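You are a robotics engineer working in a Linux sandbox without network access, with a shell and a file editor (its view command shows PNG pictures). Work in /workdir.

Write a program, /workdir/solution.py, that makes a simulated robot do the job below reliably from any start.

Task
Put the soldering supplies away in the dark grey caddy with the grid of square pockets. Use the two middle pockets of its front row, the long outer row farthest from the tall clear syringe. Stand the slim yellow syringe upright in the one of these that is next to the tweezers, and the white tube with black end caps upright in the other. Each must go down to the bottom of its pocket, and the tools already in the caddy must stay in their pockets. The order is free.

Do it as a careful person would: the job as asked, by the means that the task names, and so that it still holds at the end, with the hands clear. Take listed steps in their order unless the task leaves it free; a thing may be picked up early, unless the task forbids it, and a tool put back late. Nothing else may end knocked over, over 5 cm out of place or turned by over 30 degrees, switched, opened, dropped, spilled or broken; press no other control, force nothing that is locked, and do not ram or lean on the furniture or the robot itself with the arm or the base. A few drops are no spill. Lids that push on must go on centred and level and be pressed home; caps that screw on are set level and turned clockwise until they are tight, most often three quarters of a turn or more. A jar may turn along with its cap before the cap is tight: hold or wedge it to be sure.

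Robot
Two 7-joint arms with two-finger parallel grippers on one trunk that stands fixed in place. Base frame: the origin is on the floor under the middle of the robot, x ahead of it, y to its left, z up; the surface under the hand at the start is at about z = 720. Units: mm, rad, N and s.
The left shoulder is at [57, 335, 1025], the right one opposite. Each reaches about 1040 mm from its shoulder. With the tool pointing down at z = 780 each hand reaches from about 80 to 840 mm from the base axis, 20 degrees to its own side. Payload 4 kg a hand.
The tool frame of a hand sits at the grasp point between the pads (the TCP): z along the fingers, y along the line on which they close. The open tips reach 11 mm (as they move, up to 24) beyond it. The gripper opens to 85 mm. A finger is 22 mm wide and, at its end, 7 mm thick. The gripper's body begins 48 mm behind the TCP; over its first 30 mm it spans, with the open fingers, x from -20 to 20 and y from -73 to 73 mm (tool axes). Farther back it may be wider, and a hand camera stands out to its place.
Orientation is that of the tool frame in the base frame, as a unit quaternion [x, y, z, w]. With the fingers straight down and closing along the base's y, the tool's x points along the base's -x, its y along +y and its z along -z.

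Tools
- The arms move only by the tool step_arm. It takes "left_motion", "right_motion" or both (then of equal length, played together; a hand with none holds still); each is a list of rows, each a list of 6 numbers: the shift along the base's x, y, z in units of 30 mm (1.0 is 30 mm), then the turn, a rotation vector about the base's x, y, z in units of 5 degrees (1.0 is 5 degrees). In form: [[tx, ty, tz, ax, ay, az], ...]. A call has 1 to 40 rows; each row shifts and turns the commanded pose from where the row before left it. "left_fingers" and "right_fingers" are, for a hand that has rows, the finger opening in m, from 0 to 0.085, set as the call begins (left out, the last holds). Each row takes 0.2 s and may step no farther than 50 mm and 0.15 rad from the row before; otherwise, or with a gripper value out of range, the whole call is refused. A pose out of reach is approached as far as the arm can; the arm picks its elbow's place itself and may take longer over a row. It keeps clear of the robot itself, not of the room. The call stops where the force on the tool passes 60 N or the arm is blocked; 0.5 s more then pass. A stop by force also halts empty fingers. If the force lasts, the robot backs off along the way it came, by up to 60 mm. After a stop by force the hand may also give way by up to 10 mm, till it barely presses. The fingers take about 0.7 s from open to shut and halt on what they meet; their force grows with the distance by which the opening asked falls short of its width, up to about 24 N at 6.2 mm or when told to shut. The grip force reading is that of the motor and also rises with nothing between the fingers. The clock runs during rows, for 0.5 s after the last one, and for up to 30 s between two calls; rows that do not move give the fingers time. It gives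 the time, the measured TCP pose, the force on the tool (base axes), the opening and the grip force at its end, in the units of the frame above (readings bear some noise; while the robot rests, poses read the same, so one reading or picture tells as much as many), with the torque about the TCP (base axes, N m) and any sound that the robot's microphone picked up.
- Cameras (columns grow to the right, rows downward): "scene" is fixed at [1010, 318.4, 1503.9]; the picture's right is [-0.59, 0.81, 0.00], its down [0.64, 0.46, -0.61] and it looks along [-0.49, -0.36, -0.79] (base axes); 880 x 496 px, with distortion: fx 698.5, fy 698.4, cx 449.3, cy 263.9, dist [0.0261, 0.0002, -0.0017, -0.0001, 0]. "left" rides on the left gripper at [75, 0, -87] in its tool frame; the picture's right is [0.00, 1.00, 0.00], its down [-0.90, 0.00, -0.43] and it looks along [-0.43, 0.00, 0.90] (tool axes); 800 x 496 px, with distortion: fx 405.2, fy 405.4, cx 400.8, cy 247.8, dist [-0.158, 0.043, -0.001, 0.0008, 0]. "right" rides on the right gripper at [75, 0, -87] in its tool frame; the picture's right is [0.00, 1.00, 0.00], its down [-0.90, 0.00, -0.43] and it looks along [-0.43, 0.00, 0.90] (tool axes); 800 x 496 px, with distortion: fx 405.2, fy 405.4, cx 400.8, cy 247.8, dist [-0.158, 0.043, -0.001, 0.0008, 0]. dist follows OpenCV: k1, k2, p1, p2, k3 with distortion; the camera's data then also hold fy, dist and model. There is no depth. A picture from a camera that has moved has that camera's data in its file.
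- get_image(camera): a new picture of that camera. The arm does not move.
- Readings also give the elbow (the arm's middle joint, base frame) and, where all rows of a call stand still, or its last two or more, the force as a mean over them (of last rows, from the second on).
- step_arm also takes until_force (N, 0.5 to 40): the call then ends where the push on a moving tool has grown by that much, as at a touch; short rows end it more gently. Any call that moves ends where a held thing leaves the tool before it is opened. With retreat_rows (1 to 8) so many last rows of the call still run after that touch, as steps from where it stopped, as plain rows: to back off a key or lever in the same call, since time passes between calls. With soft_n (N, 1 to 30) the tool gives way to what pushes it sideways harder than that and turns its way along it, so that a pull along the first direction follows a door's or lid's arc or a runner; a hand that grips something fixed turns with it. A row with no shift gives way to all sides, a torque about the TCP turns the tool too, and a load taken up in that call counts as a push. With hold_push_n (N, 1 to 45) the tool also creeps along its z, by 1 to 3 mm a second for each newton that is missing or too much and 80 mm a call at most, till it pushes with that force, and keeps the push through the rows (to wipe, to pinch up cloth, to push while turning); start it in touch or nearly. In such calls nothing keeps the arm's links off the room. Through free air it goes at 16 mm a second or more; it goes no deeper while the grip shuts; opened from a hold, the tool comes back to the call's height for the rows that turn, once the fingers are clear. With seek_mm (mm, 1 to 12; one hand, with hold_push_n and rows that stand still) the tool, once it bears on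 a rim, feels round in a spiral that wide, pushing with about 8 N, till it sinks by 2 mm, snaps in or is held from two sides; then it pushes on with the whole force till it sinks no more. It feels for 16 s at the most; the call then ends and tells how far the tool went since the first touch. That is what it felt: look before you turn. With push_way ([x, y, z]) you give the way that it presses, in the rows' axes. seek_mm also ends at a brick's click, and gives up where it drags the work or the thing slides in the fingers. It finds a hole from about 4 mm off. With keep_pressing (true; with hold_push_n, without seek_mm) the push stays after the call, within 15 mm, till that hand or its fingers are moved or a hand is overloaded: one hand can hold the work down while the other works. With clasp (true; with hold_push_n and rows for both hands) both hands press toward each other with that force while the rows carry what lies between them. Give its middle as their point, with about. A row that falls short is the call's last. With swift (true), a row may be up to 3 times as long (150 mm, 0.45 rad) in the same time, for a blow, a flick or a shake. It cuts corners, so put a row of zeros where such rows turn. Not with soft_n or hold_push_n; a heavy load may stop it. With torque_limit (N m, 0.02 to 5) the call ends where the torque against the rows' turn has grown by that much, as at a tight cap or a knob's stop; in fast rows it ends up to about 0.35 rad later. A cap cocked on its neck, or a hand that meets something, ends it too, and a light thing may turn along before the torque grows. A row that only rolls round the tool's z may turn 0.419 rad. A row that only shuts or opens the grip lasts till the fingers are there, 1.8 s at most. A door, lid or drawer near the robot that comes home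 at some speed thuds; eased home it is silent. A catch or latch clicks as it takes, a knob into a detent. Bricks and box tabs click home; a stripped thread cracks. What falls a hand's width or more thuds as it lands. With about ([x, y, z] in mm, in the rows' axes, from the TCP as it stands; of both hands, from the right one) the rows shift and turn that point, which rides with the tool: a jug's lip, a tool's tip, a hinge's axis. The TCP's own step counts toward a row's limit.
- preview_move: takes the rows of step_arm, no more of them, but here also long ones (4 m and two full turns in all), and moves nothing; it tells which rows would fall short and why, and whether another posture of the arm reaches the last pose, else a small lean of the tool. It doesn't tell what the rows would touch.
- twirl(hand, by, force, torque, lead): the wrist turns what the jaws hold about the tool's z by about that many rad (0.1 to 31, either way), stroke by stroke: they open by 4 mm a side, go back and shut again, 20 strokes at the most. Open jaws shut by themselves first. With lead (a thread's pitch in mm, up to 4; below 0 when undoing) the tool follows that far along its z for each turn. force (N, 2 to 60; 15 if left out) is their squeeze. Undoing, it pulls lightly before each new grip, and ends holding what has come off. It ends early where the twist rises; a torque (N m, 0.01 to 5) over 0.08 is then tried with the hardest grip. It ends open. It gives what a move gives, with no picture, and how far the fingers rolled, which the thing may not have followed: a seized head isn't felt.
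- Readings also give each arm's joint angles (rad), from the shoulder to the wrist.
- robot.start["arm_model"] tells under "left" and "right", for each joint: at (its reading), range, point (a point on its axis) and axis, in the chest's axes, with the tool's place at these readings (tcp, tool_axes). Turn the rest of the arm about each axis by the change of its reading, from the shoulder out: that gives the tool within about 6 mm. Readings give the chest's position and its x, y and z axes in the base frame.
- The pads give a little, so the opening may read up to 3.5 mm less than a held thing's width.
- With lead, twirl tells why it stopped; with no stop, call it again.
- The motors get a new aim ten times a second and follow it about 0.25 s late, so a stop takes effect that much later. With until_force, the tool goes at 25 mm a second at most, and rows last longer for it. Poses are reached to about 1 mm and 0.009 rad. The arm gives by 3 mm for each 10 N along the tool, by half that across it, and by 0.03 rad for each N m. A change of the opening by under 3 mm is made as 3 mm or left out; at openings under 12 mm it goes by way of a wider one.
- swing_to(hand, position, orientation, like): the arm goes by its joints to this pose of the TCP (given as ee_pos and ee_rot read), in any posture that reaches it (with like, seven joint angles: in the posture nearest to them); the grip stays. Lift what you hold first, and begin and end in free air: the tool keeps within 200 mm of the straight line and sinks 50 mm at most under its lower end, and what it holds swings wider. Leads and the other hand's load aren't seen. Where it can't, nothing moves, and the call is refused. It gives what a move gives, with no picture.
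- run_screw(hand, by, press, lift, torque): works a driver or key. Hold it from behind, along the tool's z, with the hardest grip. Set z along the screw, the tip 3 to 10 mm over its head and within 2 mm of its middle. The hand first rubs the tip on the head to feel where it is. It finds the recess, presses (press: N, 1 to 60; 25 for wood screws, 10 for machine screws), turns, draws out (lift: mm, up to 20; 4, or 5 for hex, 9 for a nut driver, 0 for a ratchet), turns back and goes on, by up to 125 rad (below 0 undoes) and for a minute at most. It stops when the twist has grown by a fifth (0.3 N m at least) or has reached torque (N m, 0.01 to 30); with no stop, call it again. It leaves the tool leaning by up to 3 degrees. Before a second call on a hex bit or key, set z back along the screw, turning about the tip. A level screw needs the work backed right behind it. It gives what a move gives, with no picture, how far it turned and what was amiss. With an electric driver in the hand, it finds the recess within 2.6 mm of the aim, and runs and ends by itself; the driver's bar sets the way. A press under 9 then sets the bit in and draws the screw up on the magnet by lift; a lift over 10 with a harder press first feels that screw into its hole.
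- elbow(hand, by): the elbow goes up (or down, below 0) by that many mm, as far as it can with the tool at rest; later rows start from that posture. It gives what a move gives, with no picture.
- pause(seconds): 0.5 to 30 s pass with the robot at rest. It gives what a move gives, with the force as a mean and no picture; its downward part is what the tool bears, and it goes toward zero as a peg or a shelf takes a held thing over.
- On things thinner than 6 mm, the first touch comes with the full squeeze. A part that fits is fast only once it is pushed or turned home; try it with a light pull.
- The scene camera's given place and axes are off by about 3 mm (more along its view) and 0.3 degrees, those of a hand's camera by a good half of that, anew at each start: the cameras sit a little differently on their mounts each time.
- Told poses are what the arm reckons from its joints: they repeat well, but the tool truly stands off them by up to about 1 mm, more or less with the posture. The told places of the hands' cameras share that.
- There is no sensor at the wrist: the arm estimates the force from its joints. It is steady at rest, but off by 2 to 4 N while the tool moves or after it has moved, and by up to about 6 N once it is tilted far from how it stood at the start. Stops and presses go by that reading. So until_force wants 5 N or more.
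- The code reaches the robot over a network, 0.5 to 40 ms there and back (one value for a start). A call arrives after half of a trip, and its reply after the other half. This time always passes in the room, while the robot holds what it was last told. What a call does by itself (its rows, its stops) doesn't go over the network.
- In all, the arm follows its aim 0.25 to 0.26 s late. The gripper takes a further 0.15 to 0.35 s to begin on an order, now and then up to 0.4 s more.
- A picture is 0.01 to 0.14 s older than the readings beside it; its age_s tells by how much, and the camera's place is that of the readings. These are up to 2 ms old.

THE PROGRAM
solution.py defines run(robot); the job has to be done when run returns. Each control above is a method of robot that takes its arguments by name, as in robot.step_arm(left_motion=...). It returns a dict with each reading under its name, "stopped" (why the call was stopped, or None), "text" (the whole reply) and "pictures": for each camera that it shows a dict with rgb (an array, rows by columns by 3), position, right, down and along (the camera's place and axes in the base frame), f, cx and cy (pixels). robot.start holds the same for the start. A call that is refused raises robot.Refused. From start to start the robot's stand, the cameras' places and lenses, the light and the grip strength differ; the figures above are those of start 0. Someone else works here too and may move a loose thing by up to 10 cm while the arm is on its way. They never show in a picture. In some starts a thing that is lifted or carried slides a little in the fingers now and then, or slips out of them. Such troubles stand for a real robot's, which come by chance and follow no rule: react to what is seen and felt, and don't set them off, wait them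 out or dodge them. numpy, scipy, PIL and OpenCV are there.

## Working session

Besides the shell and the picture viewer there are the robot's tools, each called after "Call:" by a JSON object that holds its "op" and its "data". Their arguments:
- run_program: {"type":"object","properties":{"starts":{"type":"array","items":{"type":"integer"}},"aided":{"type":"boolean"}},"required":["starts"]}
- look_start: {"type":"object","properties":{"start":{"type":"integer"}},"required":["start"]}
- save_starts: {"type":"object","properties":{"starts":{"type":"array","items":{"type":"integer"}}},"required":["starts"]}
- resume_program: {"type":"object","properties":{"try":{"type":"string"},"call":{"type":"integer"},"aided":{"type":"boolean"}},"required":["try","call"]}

Start 0 reads:
time: 0.0
left_ee_pos: [558.6, 284.6, 979.9]
left_ee_rot: [0.0, 1.0, -0.001, 0.0]
left_contact_force: [0.0, 0.0, 0.0]
left_moment: [0.0, 0.0, 0.0]
left_gripper_width: 85.0
left_grip_force: 0.1
left_joint angles: [-0.527, 0.853, -1.302, 1.374, 0.813, 1.501, 2.421]
left_elbow: [326.1, 496.0, 1306.2]
right_ee_pos: [580.1, -236.7, 952.8]
right_ee_rot: [0.0, 1.0, 0.0, 0.0]
right_contact_force: [0.0, 0.0, 0.0]
right_moment: [0.0, 0.0, 0.0]
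right_gripper_width: 85.0
right_grip_force: 0.0
right_joint angles: [-0.302, 0.782, -0.953, 1.319, 0.63, 1.351, 2.501]
right_elbow: [337.0, -425.1, 1327.0]
chest position: [-0.0, -0.0, 1024.6]
chest axes: [[1.0, -0.0002, 0.0], [0.0002, 1.0, 0.0], [0.0, 0.0, 1.0]]
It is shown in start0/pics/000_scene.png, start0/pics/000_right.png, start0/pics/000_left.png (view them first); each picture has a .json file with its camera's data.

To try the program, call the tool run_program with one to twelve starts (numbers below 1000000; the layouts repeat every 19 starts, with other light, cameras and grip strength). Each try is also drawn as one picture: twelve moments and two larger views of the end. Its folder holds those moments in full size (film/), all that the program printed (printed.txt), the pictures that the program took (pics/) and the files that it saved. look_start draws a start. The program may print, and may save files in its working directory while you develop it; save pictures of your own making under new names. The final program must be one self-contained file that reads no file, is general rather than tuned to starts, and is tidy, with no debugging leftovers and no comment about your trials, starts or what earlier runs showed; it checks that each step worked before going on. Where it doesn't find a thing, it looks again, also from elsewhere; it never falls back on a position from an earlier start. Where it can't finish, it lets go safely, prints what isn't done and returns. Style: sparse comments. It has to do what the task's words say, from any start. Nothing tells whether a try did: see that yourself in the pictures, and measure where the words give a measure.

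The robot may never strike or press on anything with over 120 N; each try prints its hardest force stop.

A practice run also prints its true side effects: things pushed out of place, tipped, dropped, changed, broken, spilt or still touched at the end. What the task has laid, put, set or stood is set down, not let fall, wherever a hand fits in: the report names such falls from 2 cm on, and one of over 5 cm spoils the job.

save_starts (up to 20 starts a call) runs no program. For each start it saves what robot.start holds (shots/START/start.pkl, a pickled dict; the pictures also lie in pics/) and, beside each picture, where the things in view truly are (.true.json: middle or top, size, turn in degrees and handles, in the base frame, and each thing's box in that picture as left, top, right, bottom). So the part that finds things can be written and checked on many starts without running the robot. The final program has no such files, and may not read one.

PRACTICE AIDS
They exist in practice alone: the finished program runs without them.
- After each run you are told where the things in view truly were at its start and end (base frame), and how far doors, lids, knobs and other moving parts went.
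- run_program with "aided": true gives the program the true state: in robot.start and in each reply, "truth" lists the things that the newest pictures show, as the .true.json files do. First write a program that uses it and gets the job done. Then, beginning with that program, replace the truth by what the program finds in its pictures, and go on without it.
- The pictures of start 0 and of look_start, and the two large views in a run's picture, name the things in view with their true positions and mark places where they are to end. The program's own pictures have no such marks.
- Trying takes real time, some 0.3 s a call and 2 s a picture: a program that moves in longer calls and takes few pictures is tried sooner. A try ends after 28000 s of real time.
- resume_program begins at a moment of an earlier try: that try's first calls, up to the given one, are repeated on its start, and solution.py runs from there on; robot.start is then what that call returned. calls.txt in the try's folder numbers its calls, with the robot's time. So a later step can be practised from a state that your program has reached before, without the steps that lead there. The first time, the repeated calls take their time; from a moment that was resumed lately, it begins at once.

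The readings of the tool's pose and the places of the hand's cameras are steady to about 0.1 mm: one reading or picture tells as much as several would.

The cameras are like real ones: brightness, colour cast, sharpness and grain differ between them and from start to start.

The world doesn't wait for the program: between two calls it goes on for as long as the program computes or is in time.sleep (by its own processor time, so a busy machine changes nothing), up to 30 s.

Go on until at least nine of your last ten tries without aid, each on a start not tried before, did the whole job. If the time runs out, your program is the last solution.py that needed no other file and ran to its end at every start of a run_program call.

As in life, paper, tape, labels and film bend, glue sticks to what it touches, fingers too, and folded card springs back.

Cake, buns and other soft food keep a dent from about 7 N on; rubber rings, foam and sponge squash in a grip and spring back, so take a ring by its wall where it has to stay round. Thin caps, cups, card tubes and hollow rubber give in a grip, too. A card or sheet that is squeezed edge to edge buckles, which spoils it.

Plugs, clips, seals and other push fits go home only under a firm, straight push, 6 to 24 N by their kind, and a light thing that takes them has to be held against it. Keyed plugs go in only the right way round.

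```bash
cd /workdir; ls -laR . | head -50; cat start0/pics/*.json; nproc; python3 -c "import cv2,scipy,numpy;print(cv2.__version__,scipy.__version__,numpy.__version__)"
```

```text
.:
total 16
drwxr-xr-x  4 agent agent 4096 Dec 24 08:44 .
drwxr-xr-x 22 root  root  4096 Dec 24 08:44 ..
drwxr-xr-x  2 agent agent 4096 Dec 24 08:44 pics
drwxr-xr-x  3 agent agent 4096 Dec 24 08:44 start0

./pics:
total 8
drwxr-xr-x 2 agent agent 4096 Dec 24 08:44 .
drwxr-xr-x 4 agent agent 4096 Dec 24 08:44 ..

./start0:
total 12
drwxr-xr-x 3 agent agent 4096 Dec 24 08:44 .
drwxr-xr-x 4 agent agent 4096 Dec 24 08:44 ..
drwxr-xr-x 2 agent agent 4096 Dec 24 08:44 pics

./start0/pics:
total 1632
drwxr-xr-x 2 agent agent   4096 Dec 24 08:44 .
drwxr-xr-x 3 agent agent   4096 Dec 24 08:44 ..
-rw-r--r-- 1 agent agent    268 Jan  1  1970 000_left.json
-rw-r--r-- 1 agent agent 499752 Jan  1  1970 000_left.png
-rw-r--r-- 1 agent agent    269 Jan  1  1970 000_right.json
-rw-r--r-- 1 agent agent 545751 Jan  1  1970 000_right.png
-rw-r--r-- 1 agent agent    276 Jan  1  1970 000_scene.json
-rw-r--r-- 1 agent agent 595412 Jan  1  1970 000_scene.png
{"position": [483.4, 285.3, 1067.2], "right": [-0.001, 1.0, -0.0018], "down": [0.9023, 0.0016, 0.431], "along": [0.431, -0.0012, -0.9023], "f": 405.2, "cx": 400.8, "cy": 247.8, "fy": 405.4, "dist": [-0.158, 0.043, -0.001, 0.0008, 0], "model": "radial", "age_s": 0.026}{"position": [504.7, -237.4, 1040.0], "right": [-0.0009, 1.0, 0.001], "down": [0.9021, 0.0004, 0.4316], "along": [0.4316, 0.0012, -0.9021], "f": 405.2, "cx": 400.8, "cy": 247.8, "fy": 405.4, "dist": [-0.158, 0.043, -0.001, 0.0008, 0], "model": "radial", "age_s": 0.025}{"position": [1010.0, 318.4, 1503.9], "right": [-0.5863, 0.8101, 0.0], "down": [0.6422, 0.4648, -0.6096], "along": [-0.4938, -0.3574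, -0.7927], "f": 698.5, "cx": 449.3, "cy": 263.9, "fy": 698.4, "dist": [0.0261, 0.0002, -0.0017, -0.0001, 0], "model": "radial", "age_s": 0.084}2
4.12.0 1.16.1 2.3.5
```

View /workdir/start0/pics/000_scene.png

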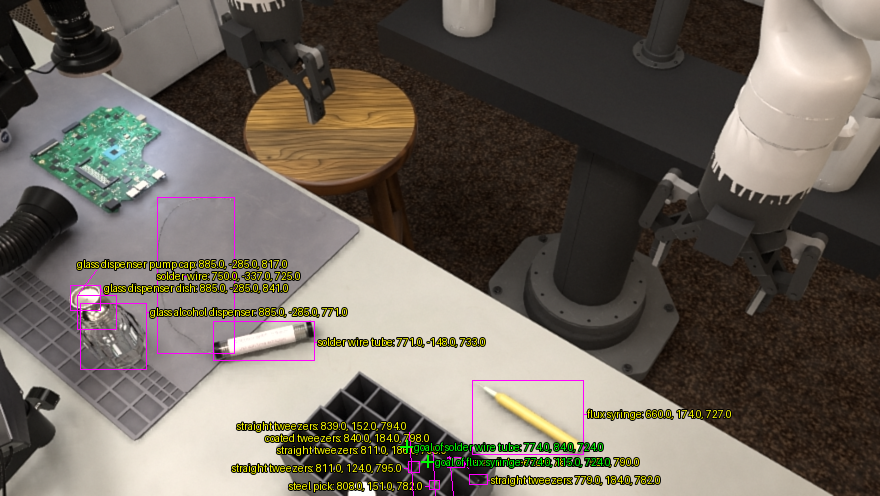

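View /workdir/start0/pics/000_right.png

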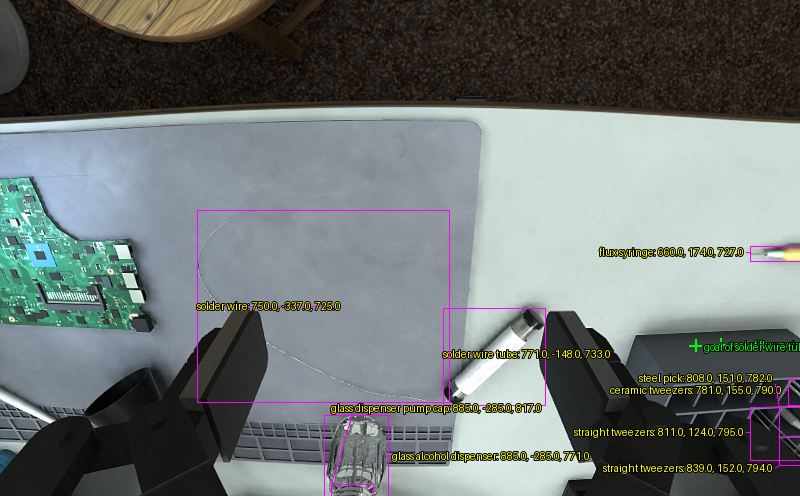

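View /workdir/start0/pics/000_left.png

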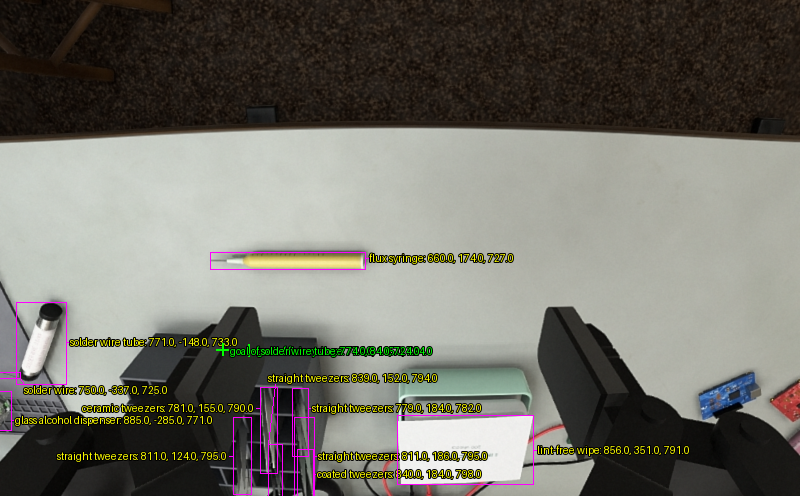

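Call:
{"op": "save_starts", "data": {"starts": [0,1,2,3,4,5,6,7,8,9,10,11,12,13,14,15,16,17,18]}}

```text
shots/0: start.pkl, pics/000_scene.true.json, pics/000_right.true.json, pics/000_left.true.json
shots/1: start.pkl, pics/000_scene.true.json, pics/000_right.true.json, pics/000_left.true.json
shots/2: start.pkl, pics/000_scene.true.json, pics/000_right.true.json, pics/000_left.true.json
shots/3: start.pkl, pics/000_scene.true.json, pics/000_right.true.json, pics/000_left.true.json
shots/4: start.pkl, pics/000_scene.true.json, pics/000_right.true.json, pics/000_left.true.json
shots/5: start.pkl, pics/000_scene.true.json, pics/000_right.true.json, pics/000_left.true.json
shots/6: start.pkl, pics/000_scene.true.json, pics/000_right.true.json, pics/000_left.true.json
shots/7: start.pkl, pics/000_scene.true.json, pics/000_right.true.json, pics/000_left.true.json
shots/8: start.pkl, pics/000_scene.true.json, pics/000_right.true.json, pics/000_left.true.json
shots/9: start.pkl, pics/000_scene.true.json, pics/000_right.true.json, pics/000_left.true.json
shots/10: start.pkl, pics/000_scene.true.json, pics/000_right.true.json, pics/000_left.true.json
shots/11: start.pkl, pics/000_scene.true.json, pics/000_right.true.json, pics/000_left.true.json
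shots/12: start.pkl, pics/000_scene.true.json, pics/000_right.true.json, pics/000_left.true.json
shots/13: start.pkl, pics/000_scene.true.json, pics/000_right.true.json, pics/000_left.true.json
shots/14: start.pkl, pics/000_scene.true.json, pics/000_right.true.json, pics/000_left.true.json
shots/15: start.pkl, pics/000_scene.true.json, pics/000_right.true.json, pics/000_left.true.json
shots/16: start.pkl, pics/000_scene.true.json, pics/000_right.true.json, pics/000_left.true.json
shots/17: start.pkl, pics/000_scene.true.json, pics/000_right.true.json, pics/000_left.true.json
shots/18: start.pkl, pics/000_scene.true.json, pics/000_right.true.json, pics/000_left.true.json
```

```bash
cd /workdir; ls shots/0 shots/0/pics; cat shots/0/pics/000_scene.true.json; echo; python3 -c "
import pickle
d=pickle.load(open('shots/0/start.pkl','rb'))
for k,v in d.items():
    if k=='pictures':
        for c,p in v.items(): print(c,{a:(b if a!='rgb' else b.shape) for a,b in p.items()})
    else: print(k,repr(v))
"
```

```text
shots/0:
pics
start.pkl

shots/0/pics:
000_left.json
000_left.png
000_left.true.json
000_right.json
000_right.png
000_right.true.json
000_scene.json
000_scene.png
000_scene.true.json
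{"time_s": 0.0, "things": [{"name": "flux syringe", "centre": [660.0, 174.0, 727.0], "size": [14.0, 14.0, 152.0], "yaw": 0.0, "tilt": 90, "foot_top_z": [720.0, 734.0], "box": [472, 380, 583, 454]}, {"name": "tweezer caddy first pocket", "top": [774.0, 115.0, 724.0], "size": [28.0, 28.0], "yaw": -90.0}, {"name": "solder wire tube", "centre": [771.0, -148.0, 733.0], "size": [22.0, 22.0, 123.0], "yaw": 52.0, "tilt": 92, "foot_top_z": [717.0, 748.0], "box": [213, 321, 314, 360]}, {"name": "tweezer caddy second pocket", "top": [774.0, 84.0, 724.0], "size": [28.0, 28.0], "yaw": -90.0}, {"name": "ceramic tweezers", "centre": [781.0, 155.0, 790.0], "size": [8.0, 8.0, 138.0], "yaw": -135.0, "tilt": 21, "foot_top_z": [724.0, 857.0], "box": [447, 457, 464, 467]}, {"name": "solder wire", "centre": [750.0, -337.0, 725.0], "corners": [[827.0, -252.0, 726.0], [819.0, -185.0, 734.0], [621.0, -366.0, 724.0], [682.0, -426.0, 724.0]], "top_z": 735.0, "box": [157, 197, 234, 353]}, {"name": "straight tweezers", "centre": [779.0, 184.0, 782.0], "size": [8.0, 8.0, 121.0], "yaw": -135.0, "tilt": 21, "foot_top_z": [724.0, 840.0], "box": [469, 474, 487, 484]}, {"name": "glass dispenser dish", "centre": [885.0, -285.0, 841.0], "handles": [[885.0, -285.0, 845.0]], "moves": "slides", "axis": [0.0, 0.0, -1.0], "now": -0.0, "shut_open": [0.0, 6.0], "box": [70, 285, 100, 310]}, {"name": "straight tweezers", "centre": [811.0, 186.0, 795.0], "size": [8.0, 8.0, 136.0], "yaw": -136.0, "tilt": 20, "foot_top_z": [730.0, 861.0], "box": [453, 496, 473, 507]}, {"name": "glass dispenser pump cap", "centre": [885.0, -285.0, 817.0], "size": [37.0, 37.0, 21.0], "yaw": -110.0, "tilt": 0, "foot_top_z": [807.0, 828.0], "box": [77, 295, 116, 329]}, {"name": "steel pick", "centre": [808.0, 151.0, 782.0], "size": [10.0,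 8.0, 109.0], "yaw": -135.0, "tilt": 22, "foot_top_z": [729.0, 835.0], "box": [429, 480, 439, 489]}, {"name": "coated tweezers", "centre": [840.0, 184.0, 798.0], "size": [8.0, 8.0, 122.0], "yaw": -136.0, "tilt": 20, "foot_top_z": [740.0, 857.0], "box": [436, 516, 451, 529]}, {"name": "straight tweezers", "centre": [811.0, 124.0, 795.0], "size": [8.0, 8.0, 136.0], "yaw": -136.0, "tilt": 20, "foot_top_z": [730.0, 861.0], "box": [408, 461, 419, 472]}, {"name": "lint-free wipe", "centre": [856.0, 351.0, 791.0], "corners": [[912.0, 285.0, 791.0], [908.0, 420.0, 791.0], [800.0, 416.0, 791.0], [804.0, 281.0, 791.0]], "top_z": 791.0, "own_corners": [[800.0, 416.0, 791.0], [804.0, 281.0, 791.0], [912.0, 285.0, 791.0], [908.0, 420.0, 791.0]], "lies_open": 1.0}, {"name": "glass alcohol dispenser", "centre": [885.0, -285.0, 771.0], "size": [54.0, 60.0, 96.0], "yaw": -110.0, "tilt": 0, "foot_top_z": [723.0, 819.0], "box": [80, 303, 146, 369]}, {"name": "straight tweezers", "centre": [839.0, 152.0, 794.0], "size": [8.0, 8.0, 112.0], "yaw": -136.0, "tilt": 21, "foot_top_z": [740.0, 848.0], "box": [413, 499, 423, 509]}]}
stopped None
text 'time: 0.0\nleft_ee_pos: [558.6, 284.6, 979.9]\nleft_ee_rot: [0.0, 1.0, -0.001, 0.0]\nleft_contact_force: [0.0, 0.0, 0.0]\nleft_moment: [0.0, 0.0, 0.0]\nleft_gripper_width: 85.0\nleft_grip_force: 0.1\nleft_joint angles: [-0.527, 0.853, -1.302, 1.374, 0.813, 1.501, 2.421]\nleft_elbow: [326.1, 496.0, 1306.2]\nright_ee_pos: [580.1, -236.7, 952.8]\nright_ee_rot: [0.0, 1.0, 0.0, 0.0]\nright_contact_force: [0.0, 0.0, 0.0]\nright_moment: [0.0, 0.0, 0.0]\nright_gripper_width: 85.0\nright_grip_force: 0.0\nright_joint angles: [-0.302, 0.782, -0.953, 1.319, 0.63, 1.351, 2.501]\nright_elbow: [337.0, -425.1, 1327.0]\nchest position: [-0.0, -0.0, 1024.6]\nchest axes: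 [[1.0, -0.0002, 0.0], [0.0002, 1.0, 0.0], [0.0, 0.0, 1.0]]'
time 0.0
left_ee_pos [558.6, 284.6, 979.9]
left_ee_rot [0.0, 1.0, -0.001, 0.0]
left_contact_force [0.0, 0.0, 0.0]
left_moment [0.0, 0.0, 0.0]
left_gripper_width 85.0
left_grip_force 0.1
left_joint angles [-0.527, 0.853, -1.302, 1.374, 0.813, 1.501, 2.421]
left_elbow [326.1, 496.0, 1306.2]
right_ee_pos [580.1, -236.7, 952.8]
right_ee_rot [0.0, 1.0, 0.0, 0.0]
right_contact_force [0.0, 0.0, 0.0]
right_moment [0.0, 0.0, 0.0]
right_gripper_width 85.0
right_grip_force 0.0
right_joint angles [-0.302, 0.782, -0.953, 1.319, 0.63, 1.351, 2.501]
right_elbow [337.0, -425.1, 1327.0]
chest position [-0.0, -0.0, 1024.6]
chest axes [[1.0, -0.0002, 0.0], [0.0002, 1.0, 0.0], [0.0, 0.0, 1.0]]
scene {'position': array([1010. ,  318.4, 1503.9]), 'right': array([-0.5863,  0.8101,  0.    ]), 'down': array([ 0.6422,  0.4648, -0.6096]), 'along': array([-0.4938, -0.3574, -0.7927]), 'f': 698.5, 'cx': 449.3, 'cy': 263.9, 'fy': 698.4, 'dist': array([ 0.0261,  0.0002, -0.0017, -0.0001,  0.    ]), 'model': 'radial', 'age_s': 0.084, 'rgb': (496, 880, 3)}
right {'position': array([ 504.7, -237.4, 1040. ]), 'right': array([-9.e-04,  1.e+00,  1.e-03]), 'down': array([9.021e-01, 4.000e-04, 4.316e-01]), 'along': array([ 0.4316,  0.0012, -0.9021]), 'f': 405.2, 'cx': 400.8, 'cy': 247.8, 'fy': 405.4, 'dist': array([-0.158 ,  0.043 , -0.001 ,  0.0008,  0.    ]), 'model': 'radial', 'age_s': 0.025, 'rgb': (496, 800, 3)}
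left {'position': array([ 483.4,  285.3, 1067.2]), 'right': array([-0.001 ,  1.    , -0.0018]), 'down': array([0.9023, 0.0016, 0.431 ]), 'along': array([ 0.431 , -0.0012, -0.9023]), 'f': 405.2, 'cx': 400.8, 'cy': 247.8, 'fy': 405.4, 'dist': array([-0.158 ,  0.043 , -0.001 ,  0.0008,  0.    ]), 'model': 'radial', 'age_s': 0.026, 'rgb': (496, 800, 3)}
arm_model {'left': {'at': [-0.52657, 0.85364, -1.30289, 1.37427, 0.81402, 1.50168, 2.42077], 'range': [[-3.05433, 3.05433], [-2.19911, 2.19911], [-3.05433, 3.05433], [0.03491, 2.53073], [-3.05433, 3.05433], [-2.04204, 2.04204], [-3.05433, 3.05433]], 'point': [[60.0, 330.0, -128.4], [57.3, 334.6, 0.0], [191.2, 419.8, 138.3], [325.6, 496.0, 281.2], [479.3, 355.4, 271.8], [558.6, 285.6, 264.6], [558.5, 285.1, 97.2]], 'axis': [[0.0, 0.0, -1.0], [-0.5026, 0.8645, 0.0], [0.6515, 0.3788, 0.6573], [0.4149, 0.5475, -0.7268], [0.7501, -0.6579, -0.0674], [0.6593, 0.7519, -0.0019], [0.0, -0.0025, -1.0]], 'slides': [False, False, False, False, False, False, False], 'tcp': [558.5, 284.7, -44.9], 'tool_axes': [[-1.0, -0.0009, 0.0], [-0.0009, 1.0, -0.0025], [0.0, -0.0025, -1.0]]}, 'right': {'at': [-0.30247, 0.78121, -0.95347, 1.31947, 0.62937, 1.35036, 2.50158], 'range': [[-3.05433, 3.05433], [-2.19911, 2.19911], [-3.05433, 3.05433], [0.03491, 2.53073], [-3.05433, 3.05433], [-2.04204, 2.04204], [-3.05433, 3.05433]], 'point': [[60.0, -330.0, -128.4], [58.4, -335.1, 0.0], [197.9, -385.4, 149.4], [336.9, -424.9, 302.4], [497.6, -298.7, 260.6], [580.4, -236.8, 237.4], [580.3, -236.6, 70.0]], 'axis': [[0.0, 0.0, 1.0], [0.2979, 0.9546, 0.0], [-0.6722, 0.2098, -0.71], [-0.3802, 0.725, 0.5742], [-0.7824, -0.5832, 0.2183], [-0.5977, 0.8017, -0.0002], [-0.0005, -0.0001, 1.0]], 'slides': [False, False, False, False, False, False, False], 'tcp': [580.4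, -236.6, -72.1], 'tool_axes': [[-1.0, -0.0006, -0.0005], [-0.0006, 1.0, 0.0001], [0.0005, 0.0001, -1.0]]}}
```

```bash
cd /workdir; mkdir -p my; python3 -c "
import cv2,numpy as np
for cam in ['scene','left','right']:
  for part,rg in enumerate([range(0,9),range(9,19)]):
    ims=[]
    for s in rg:
        im=cv2.imread(f'shots/{s}/pics/000_{cam}.png'); im=cv2.resize(im,(660,372),interpolation=cv2.INTER_AREA)
        cv2.putText(im,str(s),(5,25),0,0.9,(0,0,255),2); ims.append(im)
    while len(ims)%3: ims.append(np.zeros_like(ims[0]))
    cv2.imwrite(f'my/{cam}{part}.png',np.vstack([np.hstack(ims[i:i+3]) for i in range(0,len(ims),3)]))
"
```

```text
(no output)
```

View /workdir/my/scene0.png

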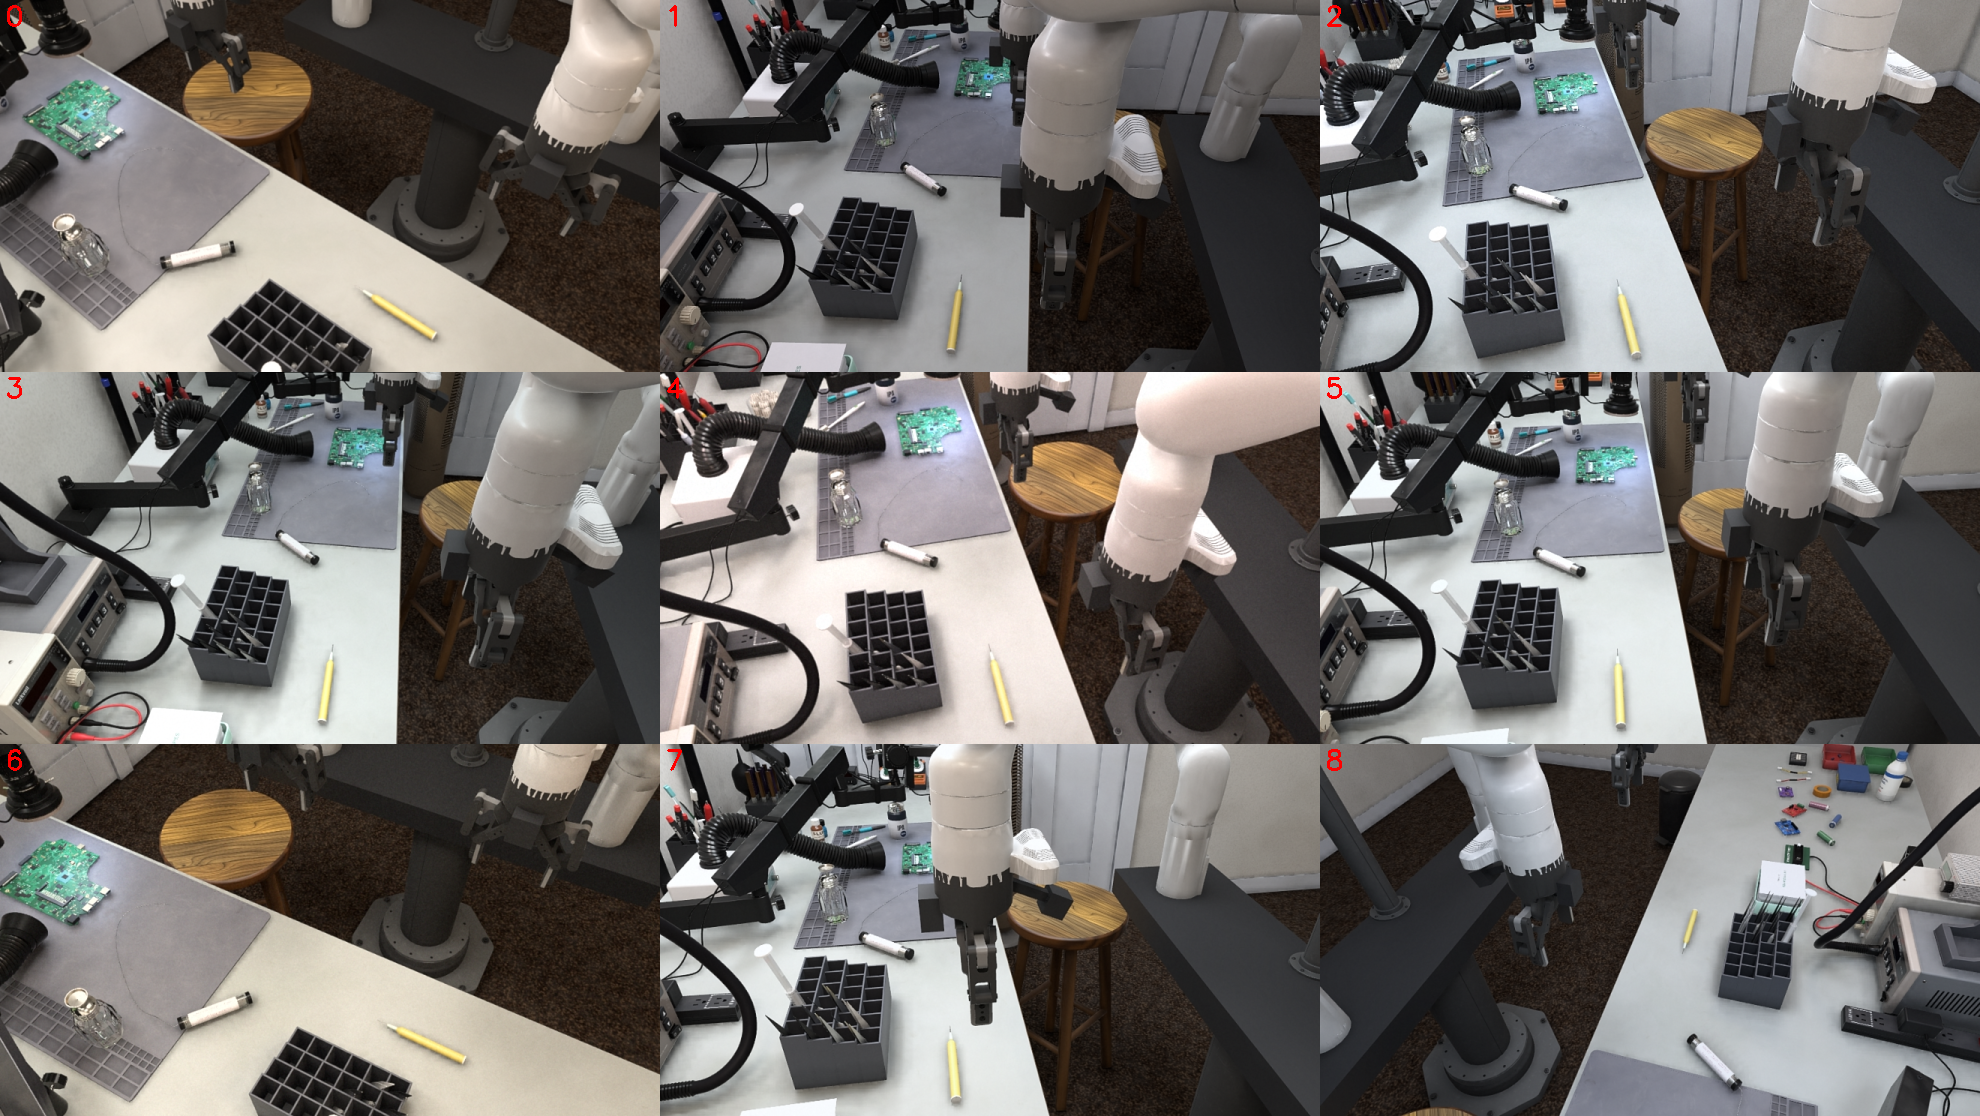

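View /workdir/my/scene1.png

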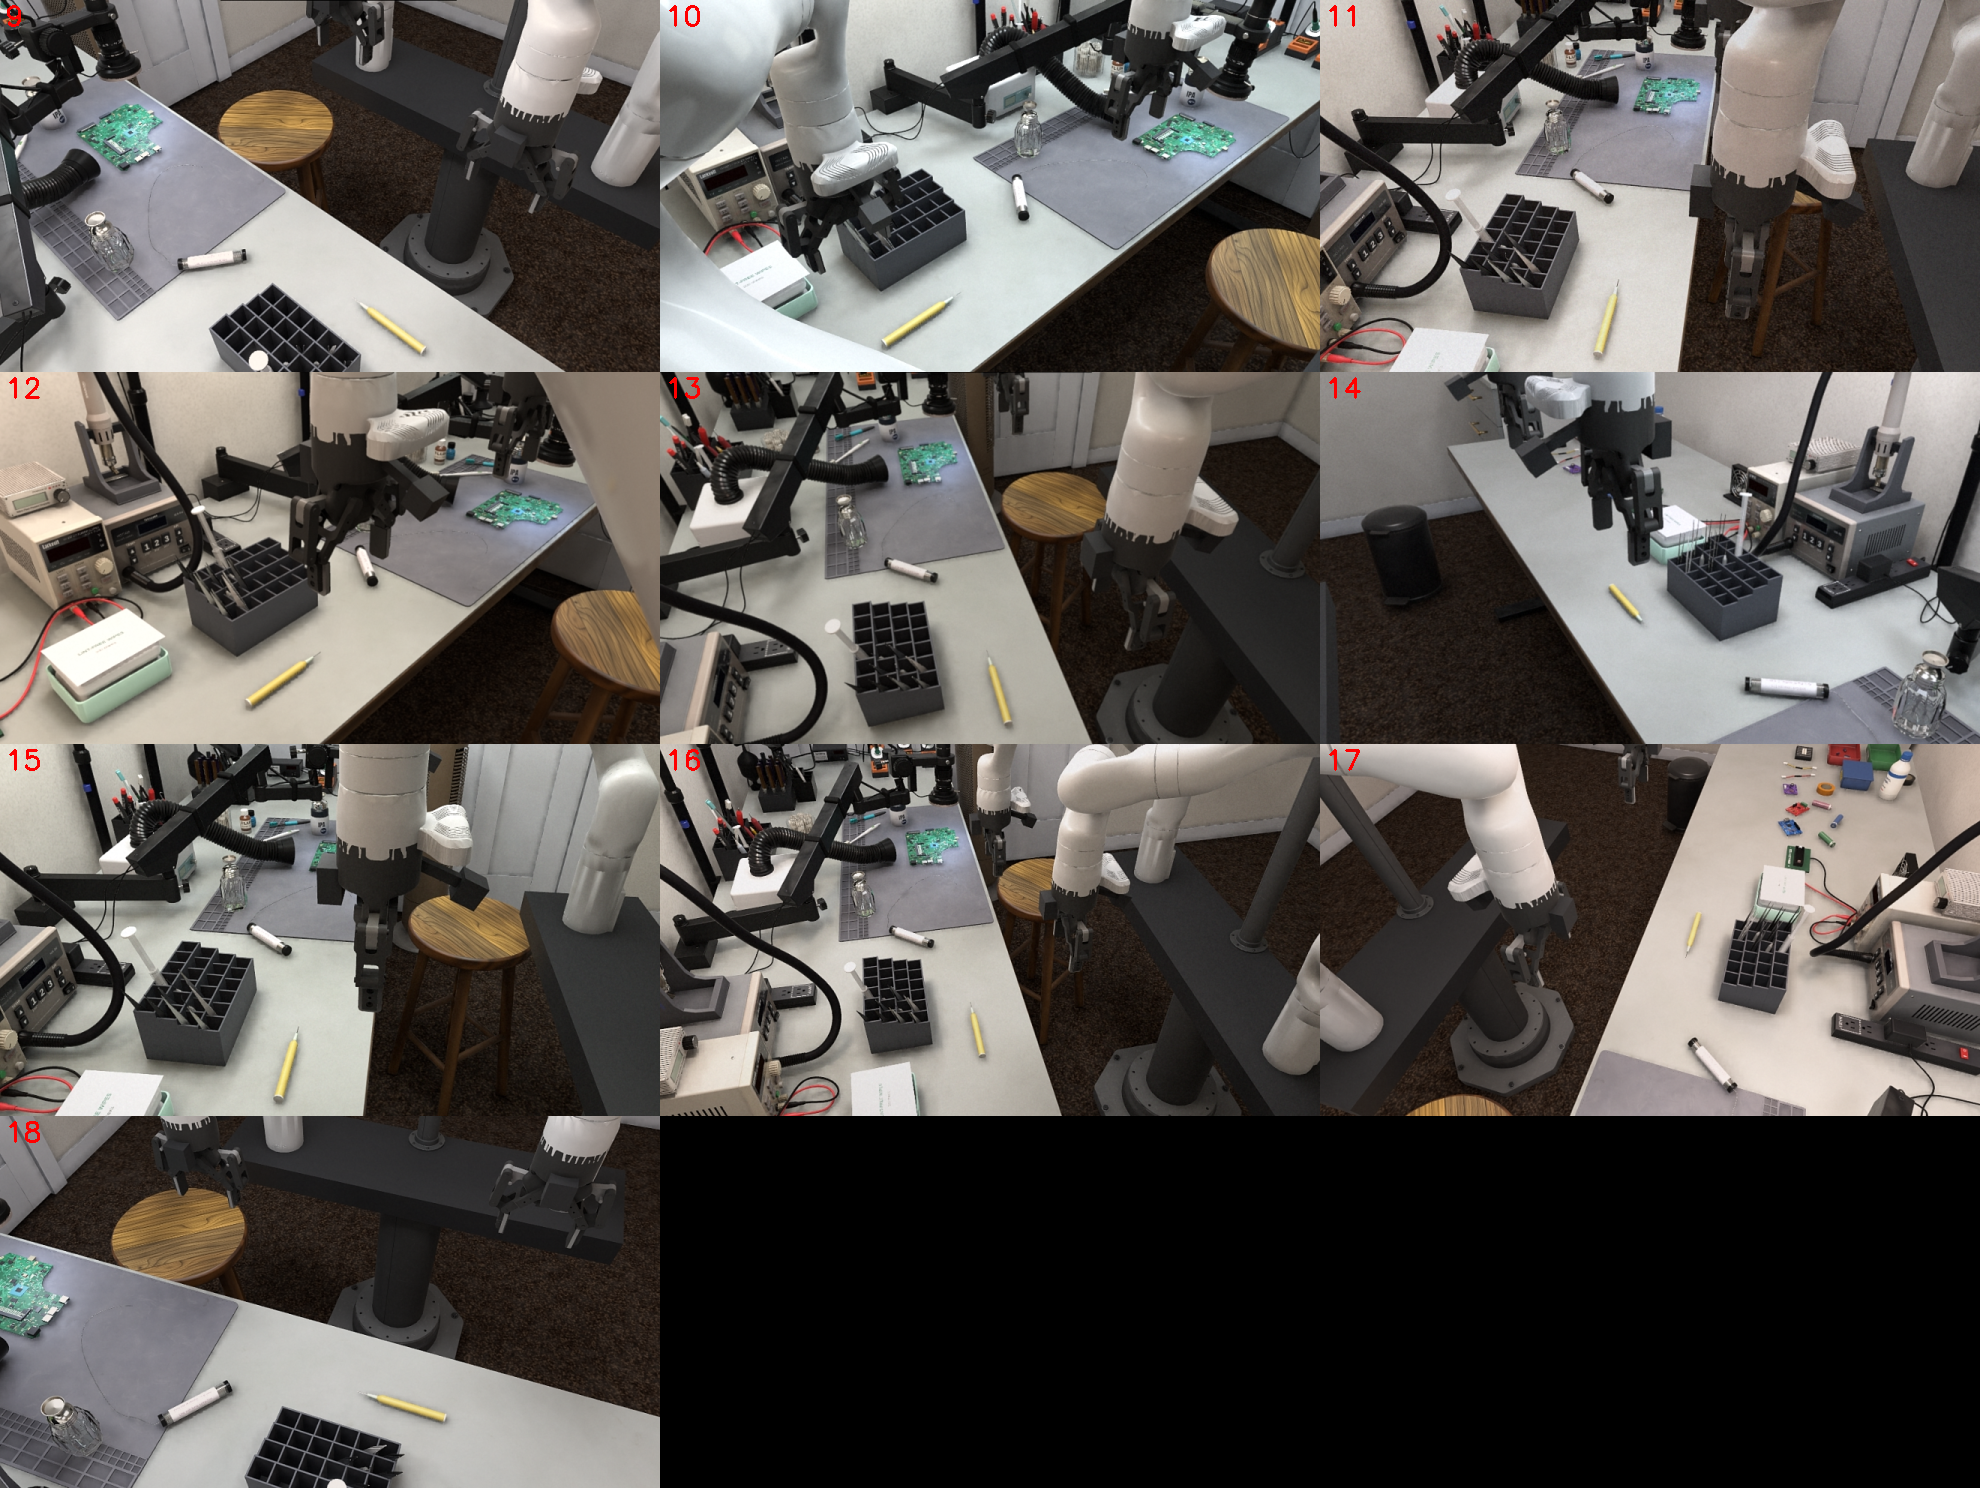

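```bash
cd /workdir; python3 -c "
import json,pickle,glob
names=set()
for s in range(19):
    T={}
    for c in ['scene','left','right']:
        for t in json.load(open(f'shots/{s}/pics/000_{c}.true.json'))['things']:
            T[t['name']]=t; names.add(t['name'])
    d=pickle.load(open(f'shots/{s}/start.pkl','rb'))
    def f(n):
        t=T.get(n)
        if not t: return None
        return ([int(v) for v in t.get('centre',t.get('top'))],t['yaw'],t.get('tilt'))
    print(s,f('flux syringe'),f('solder wire tube'),f('tweezer caddy first pocket'),f('tweezer caddy second pocket'),f('tweezer caddy'),[int(v) for v in d['left_ee_pos']],[int(v) for v in d['right_ee_pos']],d['chest position'][2], d['pictures']['scene']['position'].round())
print(names)
T={}
for s in [1]:
  for c in ['scene','left','right']:
    for t in json.load(open(f'shots/{s}/pics/000_{c}.true.json'))['things']:
        t.pop('box',None); T[json.dumps(t)]=1
for t in T: print(t)
"
```

```text
0 ([660, 174, 727], 0.0, 90) ([771, -148, 733], 52.0, 92) ([774, 115, 724], -90.0, None) ([774, 84, 724], -90.0, None) None [558, 284, 979] [580, -236, 952] 1024.6 [1010.  318. 1504.]
1 ([610, 124, 727], 0.0, 90) ([721, -198, 733], 52.0, 92) None None ([770, 50, 770], -90.0, 0) [476, 262, 1036] [518, -165, 949] 1024.8 [ 510.  592. 1444.]
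2 ([660, 124, 727], 0.0, 90) ([771, -198, 733], 52.0, 92) ([774, 65, 724], -90.0, None) ([774, 34, 724], -90.0, None) None [480, 254, 1017] [571, -256, 950] 1024.7 [ 739.  627. 1374.]
3 ([660, 174, 727], 0.0, 90) ([771, -148, 733], 52.0, 92) ([774, 115, 724], -90.0, None) ([774, 84, 724], -90.0, None) None [479, 256, 1029] [584, -225, 950] 1024.9 [ 603.  572. 1435.]
4 ([610, 124, 727], 0.0, 90) ([721, -198, 733], 52.0, 92) ([724, 65, 724], -90.0, None) None None [493, 228, 974] [519, -160, 954] 1024.8 [ 708.  523. 1465.]
5 ([660, 124, 727], 0.0, 90) ([771, -198, 733], 52.0, 92) ([774, 65, 724], -90.0, None) None None [490, 234, 983] [506, -198, 1011] 1024.8 [ 648.  634. 1366.]
6 ([660, 174, 727], 0.0, 90) ([771, -148, 733], 52.0, 92) ([774, 115, 724], -90.0, None) ([774, 84, 724], -90.0, None) None [504, 202, 1002] [523, -142, 1008] 1024.9 [1040.  226. 1524.]
7 ([610, 124, 727], 0.0, 90) ([721, -198, 733], 52.0, 92) ([724, 65, 724], -90.0, None) ([724, 34, 724], -90.0, None) None [580, 236, 946] [495, -223, 1033] 1024.8 [ 622.  684. 1291.]
8 ([660, 124, 727], 0.0, 90) ([771, -198, 733], 52.0, 92) ([774, 65, 724], -90.0, None) ([774, 34, 724], -90.0, None) None [509, 191, 1029] [506, -198, 985] 1024.8 [ 768. -580. 1426.]
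9 ([660, 174, 727], 0.0, 90) ([771, -148, 733], 52.0, 92) ([774, 115, 724], -90.0, None) ([774, 84, 724], -90.0, None) None [527, 245, 1003] [447, -107, 1042] 1024.9 [1017.  372. 1474.]
10 ([610, 124, 727], 0.0, 90) ([721, -198, 733], 52.0, 92) ([724, 65, 724], -90.0, None) ([724, 34, 724], -90.0, None) None [606, 213, 943] [497, -218, 996] 1024.8 [ 131.  398. 1402.]
11 ([660, 124, 727], 0.0, 90) ([771, -198, 733], 52.0, 92) None None None [475, 263, 1005] [512, -180, 1013] 1024.8 [ 503.  630. 1393.]
12 ([660, 174, 727], 0.0, 90) ([771, -148, 733], 52.0, 92) ([774, 115, 724], -90.0, None) ([774, 84, 724], -90.0, None) None [501, 207, 1013] [513, -178, 1010] 1024.9 [ 202.  553. 1298.]
13 ([610, 124, 727], 0.0, 90) ([721, -198, 733], 52.0, 92) ([724, 65, 724], -90.0, None) ([724, 34, 724], -90.0, None) None [488, 237, 1015] [491, -231, 1041] 1024.8 [ 718.  558. 1438.]
14 ([660, 124, 727], 0.0, 90) ([771, -198, 733], 52.0, 92) ([774, 65, 724], -90.0, None) ([774, 34, 724], -90.0, None) ([820, 50, 770], -90.0, 0) [513, 177, 1038] [517, -168, 1039] 1024.9 [ 309. -625. 1290.]
15 ([610, 124, 727], 0.0, 90) ([721, -198, 733], 52.0, 92) ([724, 65, 724], -90.0, None) None None [481, 254, 1006] [502, -205, 999] 1024.8 [ 461.  674. 1322.]
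16 ([660, 124, 727], 0.0, 90) ([771, -198, 733], 52.0, 92) ([774, 65, 724], -90.0, None) ([774, 34, 724], -90.0, None) ([820, 50, 770], -90.0, 0) [505, 199, 998] [556, -192, 936] 1024.9 [ 767.  839. 1615.]
17 ([660, 124, 727], 0.0, 90) ([771, -198, 733], 52.0, 92) None None None [482, 250, 1029] [497, -219, 1016] 1024.7 [ 749. -518. 1489.]
18 ([660, 124, 727], 0.0, 90) ([771, -198, 733], 52.0, 92) ([774, 65, 724], -90.0, None) ([774, 34, 724], -90.0, None) None [484, 246, 1003] [516, -259, 958] 1024.8 [1082.  158. 1519.]
{'straight tweezers', 'glass dispenser pump cap', 'microscope boom', 'solder wire tube', 'tweezer caddy', 'zoom ring', 'coated tweezers', 'video microscope', 'large syringe', 'flux syringe', 'lint-free wipe', 'tweezer caddy second pocket', 'solder wire', 'microscope head arm', 'glass alcohol dispenser', 'silicone work mat', 'glass dispenser dish', 'steel probe', 'steel pick', 'sealed wipe pack', 'ceramic tweezers', 'tweezer caddy first pocket', 'ring light lead'}
{"name": "flux syringe", "centre": [610.0, 124.0, 727.0], "size": [14.0, 14.0, 152.0], "yaw": 0.0, "tilt": 90, "foot_top_z": [720.0, 734.0]}
{"name": "solder wire tube", "centre": [721.0, -198.0, 733.0], "size": [22.0, 22.0, 123.0], "yaw": 52.0, "tilt": 92, "foot_top_z": [717.0, 748.0]}
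{"name": "ceramic tweezers", "centre": [731.0, 105.0, 790.0], "size": [8.0, 8.0, 138.0], "yaw": -135.0, "tilt": 21, "foot_top_z": [724.0, 857.0]}
{"name": "solder wire", "centre": [700.0, -387.0, 725.0], "corners": [[777.0, -302.0, 726.0], [769.0, -235.0, 734.0], [571.0, -416.0, 724.0], [632.0, -476.0, 724.0]], "top_z": 735.0}
{"name": "straight tweezers", "centre": [761.0, 74.0, 795.0], "size": [8.0, 8.0, 136.0], "yaw": -136.0, "tilt": 20, "foot_top_z": [730.0, 861.0]}
{"name": "glass dispenser dish", "centre": [835.0, -335.0, 841.0], "handles": [[835.0, -335.0, 845.0]], "moves": "slides", "axis": [0.0, 0.0, -1.0], "now": -0.0, "shut_open": [0.0, 6.0]}
{"name": "glass dispenser pump cap", "centre": [835.0, -335.0, 817.0], "size": [37.0, 37.0, 21.0], "yaw": -110.0, "tilt": 0, "foot_top_z": [807.0, 828.0]}
{"name": "straight tweezers", "centre": [729.0, 134.0, 782.0], "size": [8.0, 8.0, 121.0], "yaw": -135.0, "tilt": 21, "foot_top_z": [724.0, 840.0]}
{"name": "steel probe", "centre": [790.0, 71.0, 789.0], "size": [8.0, 8.0, 104.0], "yaw": -135.0, "tilt": 23, "foot_top_z": [739.0, 838.0]}
{"name": "tweezer caddy", "centre": [770.0, 50.0, 770.0], "size": [189.0, 127.0, 100.0], "yaw": -90.0, "tilt": 0, "foot_top_z": [720.0, 820.0]}
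{"name": "straight tweezers", "centre": [761.0, 136.0, 795.0], "size": [8.0, 8.0, 136.0], "yaw": -136.0, "tilt": 20, "foot_top_z": [730.0, 861.0]}
{"name": "steel pick", "centre": [758.0, 101.0, 782.0], "size": [10.0, 8.0, 109.0], "yaw": -135.0, "tilt": 22, "foot_top_z": [729.0, 835.0]}
{"name": "glass alcohol dispenser", "centre": [835.0, -335.0, 771.0], "size": [54.0, 60.0, 96.0], "yaw": -110.0, "tilt": 0, "foot_top_z": [723.0, 819.0]}
{"name": "large syringe", "centre": [826.0, 75.0, 837.0], "size": [23.0, 23.0, 177.0], "yaw": -136.0, "tilt": 15, "foot_top_z": [749.0, 926.0]}
{"name": "straight tweezers", "centre": [789.0, 102.0, 794.0], "size": [8.0, 8.0, 112.0], "yaw": -136.0, "tilt": 21, "foot_top_z": [740.0, 848.0]}
{"name": "lint-free wipe", "centre": [806.0, 301.0, 791.0], "corners": [[862.0, 235.0, 791.0], [858.0, 370.0, 791.0], [750.0, 366.0, 791.0], [754.0, 231.0, 791.0]], "top_z": 791.0, "own_corners": [[750.0, 366.0, 791.0], [754.0, 231.0, 791.0], [862.0, 235.0, 791.0], [858.0, 370.0, 791.0]], "lies_open": 1.0}
```

Call:
{"op": "look_start", "data": {"start": 7}}

```text
time: 0.0
left_ee_pos: [580.8, 236.5, 946.2]
left_ee_rot: [0.0, 1.0, 0.0, 0.0]
left_contact_force: [0.0, 0.0, 0.0]
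left_moment: [0.0, 0.0, 0.0]
left_gripper_width: 85.2
left_grip_force: 0.0
left_joint angles: [-0.311, 0.798, -0.972, 1.33, 0.651, 1.344, 2.485]
left_elbow: [341.0, 428.1, 1322.9]
right_ee_pos: [495.8, -223.0, 1033.3]
right_ee_rot: [0.0, 1.0, 0.0, 0.001]
right_contact_force: [0.0, 0.0, 0.0]
right_moment: [0.0, 0.0, 0.0]
right_gripper_width: 85.2
right_grip_force: 0.1
right_joint angles: [-0.328, 0.492, -0.904, 1.449, 0.387, 1.386, 2.552]
right_elbow: [241.9, -399.7, 1398.1]
chest position: [-0.1, -0.0, 1024.8]
chest axes: [[1.0, -0.0002, 0.0], [0.0002, 1.0, 0.0], [0.0, 0.0, 1.0]]
pictures: runs/002_start7/pics/000_scene.png, runs/002_start7/pics/000_right.png, runs/002_start7/pics/000_left.png
```

```bash
cd /workdir; python3 -c "
import cv2,numpy as np,json
a=cv2.imread('shots/7/pics/000_scene.png')[230:490,90:430]
b=cv2.imread('shots/14/pics/000_scene.png')[130:390,360:700]
c=cv2.imread('shots/8/pics/000_scene.png')[130:390,440:780]
d=cv2.imread('shots/12/pics/000_scene.png')[160:420,200:540]
im=np.vstack([np.hstack([a,b]),np.hstack([c,d])])
im=(255*(im/255.)**0.65).astype(np.uint8)
cv2.imwrite('my/z.png',cv2.resize(im,None,fx=2.6,fy=2.6,interpolation=cv2.INTER_CUBIC))
T={}
for s in [2,5,8,11,14,16,17,18]:
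  for c in ['scene','left','right']:
    for t in json.load(open(f'shots/{s}/pics/000_{c}.true.json'))['things']:
        t.pop('box',None); T[json.dumps(t)]=1
for t in T:
  if 'tweez' not in t or 'caddy' in t: print(t)
"
```

```text
{"name": "flux syringe", "centre": [660.0, 124.0, 727.0], "size": [14.0, 14.0, 152.0], "yaw": 0.0, "tilt": 90, "foot_top_z": [720.0, 734.0]}
{"name": "tweezer caddy first pocket", "top": [774.0, 65.0, 724.0], "size": [28.0, 28.0], "yaw": -90.0}
{"name": "solder wire tube", "centre": [771.0, -198.0, 733.0], "size": [22.0, 22.0, 123.0], "yaw": 52.0, "tilt": 92, "foot_top_z": [717.0, 748.0]}
{"name": "tweezer caddy second pocket", "top": [774.0, 34.0, 724.0], "size": [28.0, 28.0], "yaw": -90.0}
{"name": "solder wire", "centre": [750.0, -387.0, 725.0], "corners": [[827.0, -302.0, 726.0], [819.0, -235.0, 734.0], [621.0, -416.0, 724.0], [682.0, -476.0, 724.0]], "top_z": 735.0}
{"name": "glass dispenser dish", "centre": [885.0, -335.0, 841.0], "handles": [[885.0, -335.0, 845.0]], "moves": "slides", "axis": [0.0, 0.0, -1.0], "now": -0.0, "shut_open": [0.0, 6.0]}
{"name": "glass dispenser pump cap", "centre": [885.0, -335.0, 817.0], "size": [37.0, 37.0, 21.0], "yaw": -110.0, "tilt": 0, "foot_top_z": [807.0, 828.0]}
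{"name": "glass alcohol dispenser", "centre": [885.0, -335.0, 771.0], "size": [54.0, 60.0, 96.0], "yaw": -110.0, "tilt": 0, "foot_top_z": [723.0, 819.0]}
{"name": "ring light lead", "centre": [690.0, -644.0, 902.0], "corners": [[723.0, -633.0, 919.0], [723.0, -633.0, 919.0], [654.0, -656.0, 890.0], [654.0, -656.0, 890.0]], "top_z": 921.0}
{"name": "microscope boom", "centre": [961.0, -422.0, 920.0], "handles": [[900.0, -556.0, 966.0]], "moves": "turns", "axis": [-0.91, 0.41, 0.0], "pivot": [1015.0, -300.0, 845.0], "now": 0.0, "shut_open": [-4.0, 18.0]}
{"name": "zoom ring", "centre": [613.0, -679.0, 943.0], "handles": [[612.0, -680.0, 950.0]], "moves": "turns", "axis": [-0.07, -0.11, 0.99], "pivot": [617.0, -672.0, 873.0], "now": 0.0, "shut_open": [0.0, 120.0]}
{"name": "microscope head arm", "centre": [773.0, -636.0, 951.0], "handles": [[803.0, -601.0, 913.0]], "moves": "turns", "axis": [0.0, 0.0, 1.0], "pivot": [867.0, -572.0, 918.0], "now": -0.0, "shut_open": [-35.0, 35.0]}
{"name": "silicone work mat", "centre": [751.0, -576.0, 722.0], "size": [700.0, 408.0, 3.0], "yaw": -90.0, "tilt": 0, "foot_top_z": [720.0, 723.0]}
{"name": "steel pick", "centre": [808.0, 101.0, 782.0], "size": [10.0, 8.0, 109.0], "yaw": -135.0, "tilt": 22, "foot_top_z": [729.0, 835.0]}
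{"name": "lint-free wipe", "centre": [856.0, 301.0, 791.0], "corners": [[912.0, 235.0, 791.0], [908.0, 370.0, 791.0], [800.0, 367.0, 791.0], [804.0, 232.0, 791.0]], "top_z": 791.0, "own_corners": [[800.0, 367.0, 791.0], [804.0, 232.0, 791.0], [912.0, 235.0, 791.0], [908.0, 370.0, 791.0]], "lies_open": 1.0}
{"name": "solder wire", "centre": [750.0, -387.0, 725.0], "corners": [[827.0, -301.0, 726.0], [819.0, -235.0, 734.0], [621.0, -416.0, 724.0], [682.0, -476.0, 724.0]], "top_z": 735.0}
{"name": "sealed wipe pack", "centre": [854.0, 303.0, 774.0], "size": [128.0, 100.0, 34.0], "yaw": -90.0, "tilt": 0, "foot_top_z": [757.0, 791.0]}
{"name": "steel probe", "centre": [840.0, 71.0, 789.0], "size": [8.0, 8.0, 104.0], "yaw": -135.0, "tilt": 23, "foot_top_z": [739.0, 838.0]}
{"name": "lint-free wipe", "centre": [856.0, 301.0, 791.0], "corners": [[912.0, 235.0, 791.0], [908.0, 370.0, 791.0], [800.0, 366.0, 791.0], [804.0, 231.0, 791.0]], "top_z": 791.0, "own_corners": [[800.0, 366.0, 791.0], [804.0, 231.0, 791.0], [912.0, 235.0, 791.0], [908.0, 370.0, 791.0]], "lies_open": 1.0}
{"name": "large syringe", "centre": [876.0, 75.0, 837.0], "size": [23.0, 23.0, 177.0], "yaw": -136.0, "tilt": 15, "foot_top_z": [749.0, 926.0]}
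{"name": "tweezer caddy", "centre": [820.0, 50.0, 770.0], "size": [189.0, 127.0, 100.0], "yaw": -90.0, "tilt": 0, "foot_top_z": [720.0, 820.0]}
```

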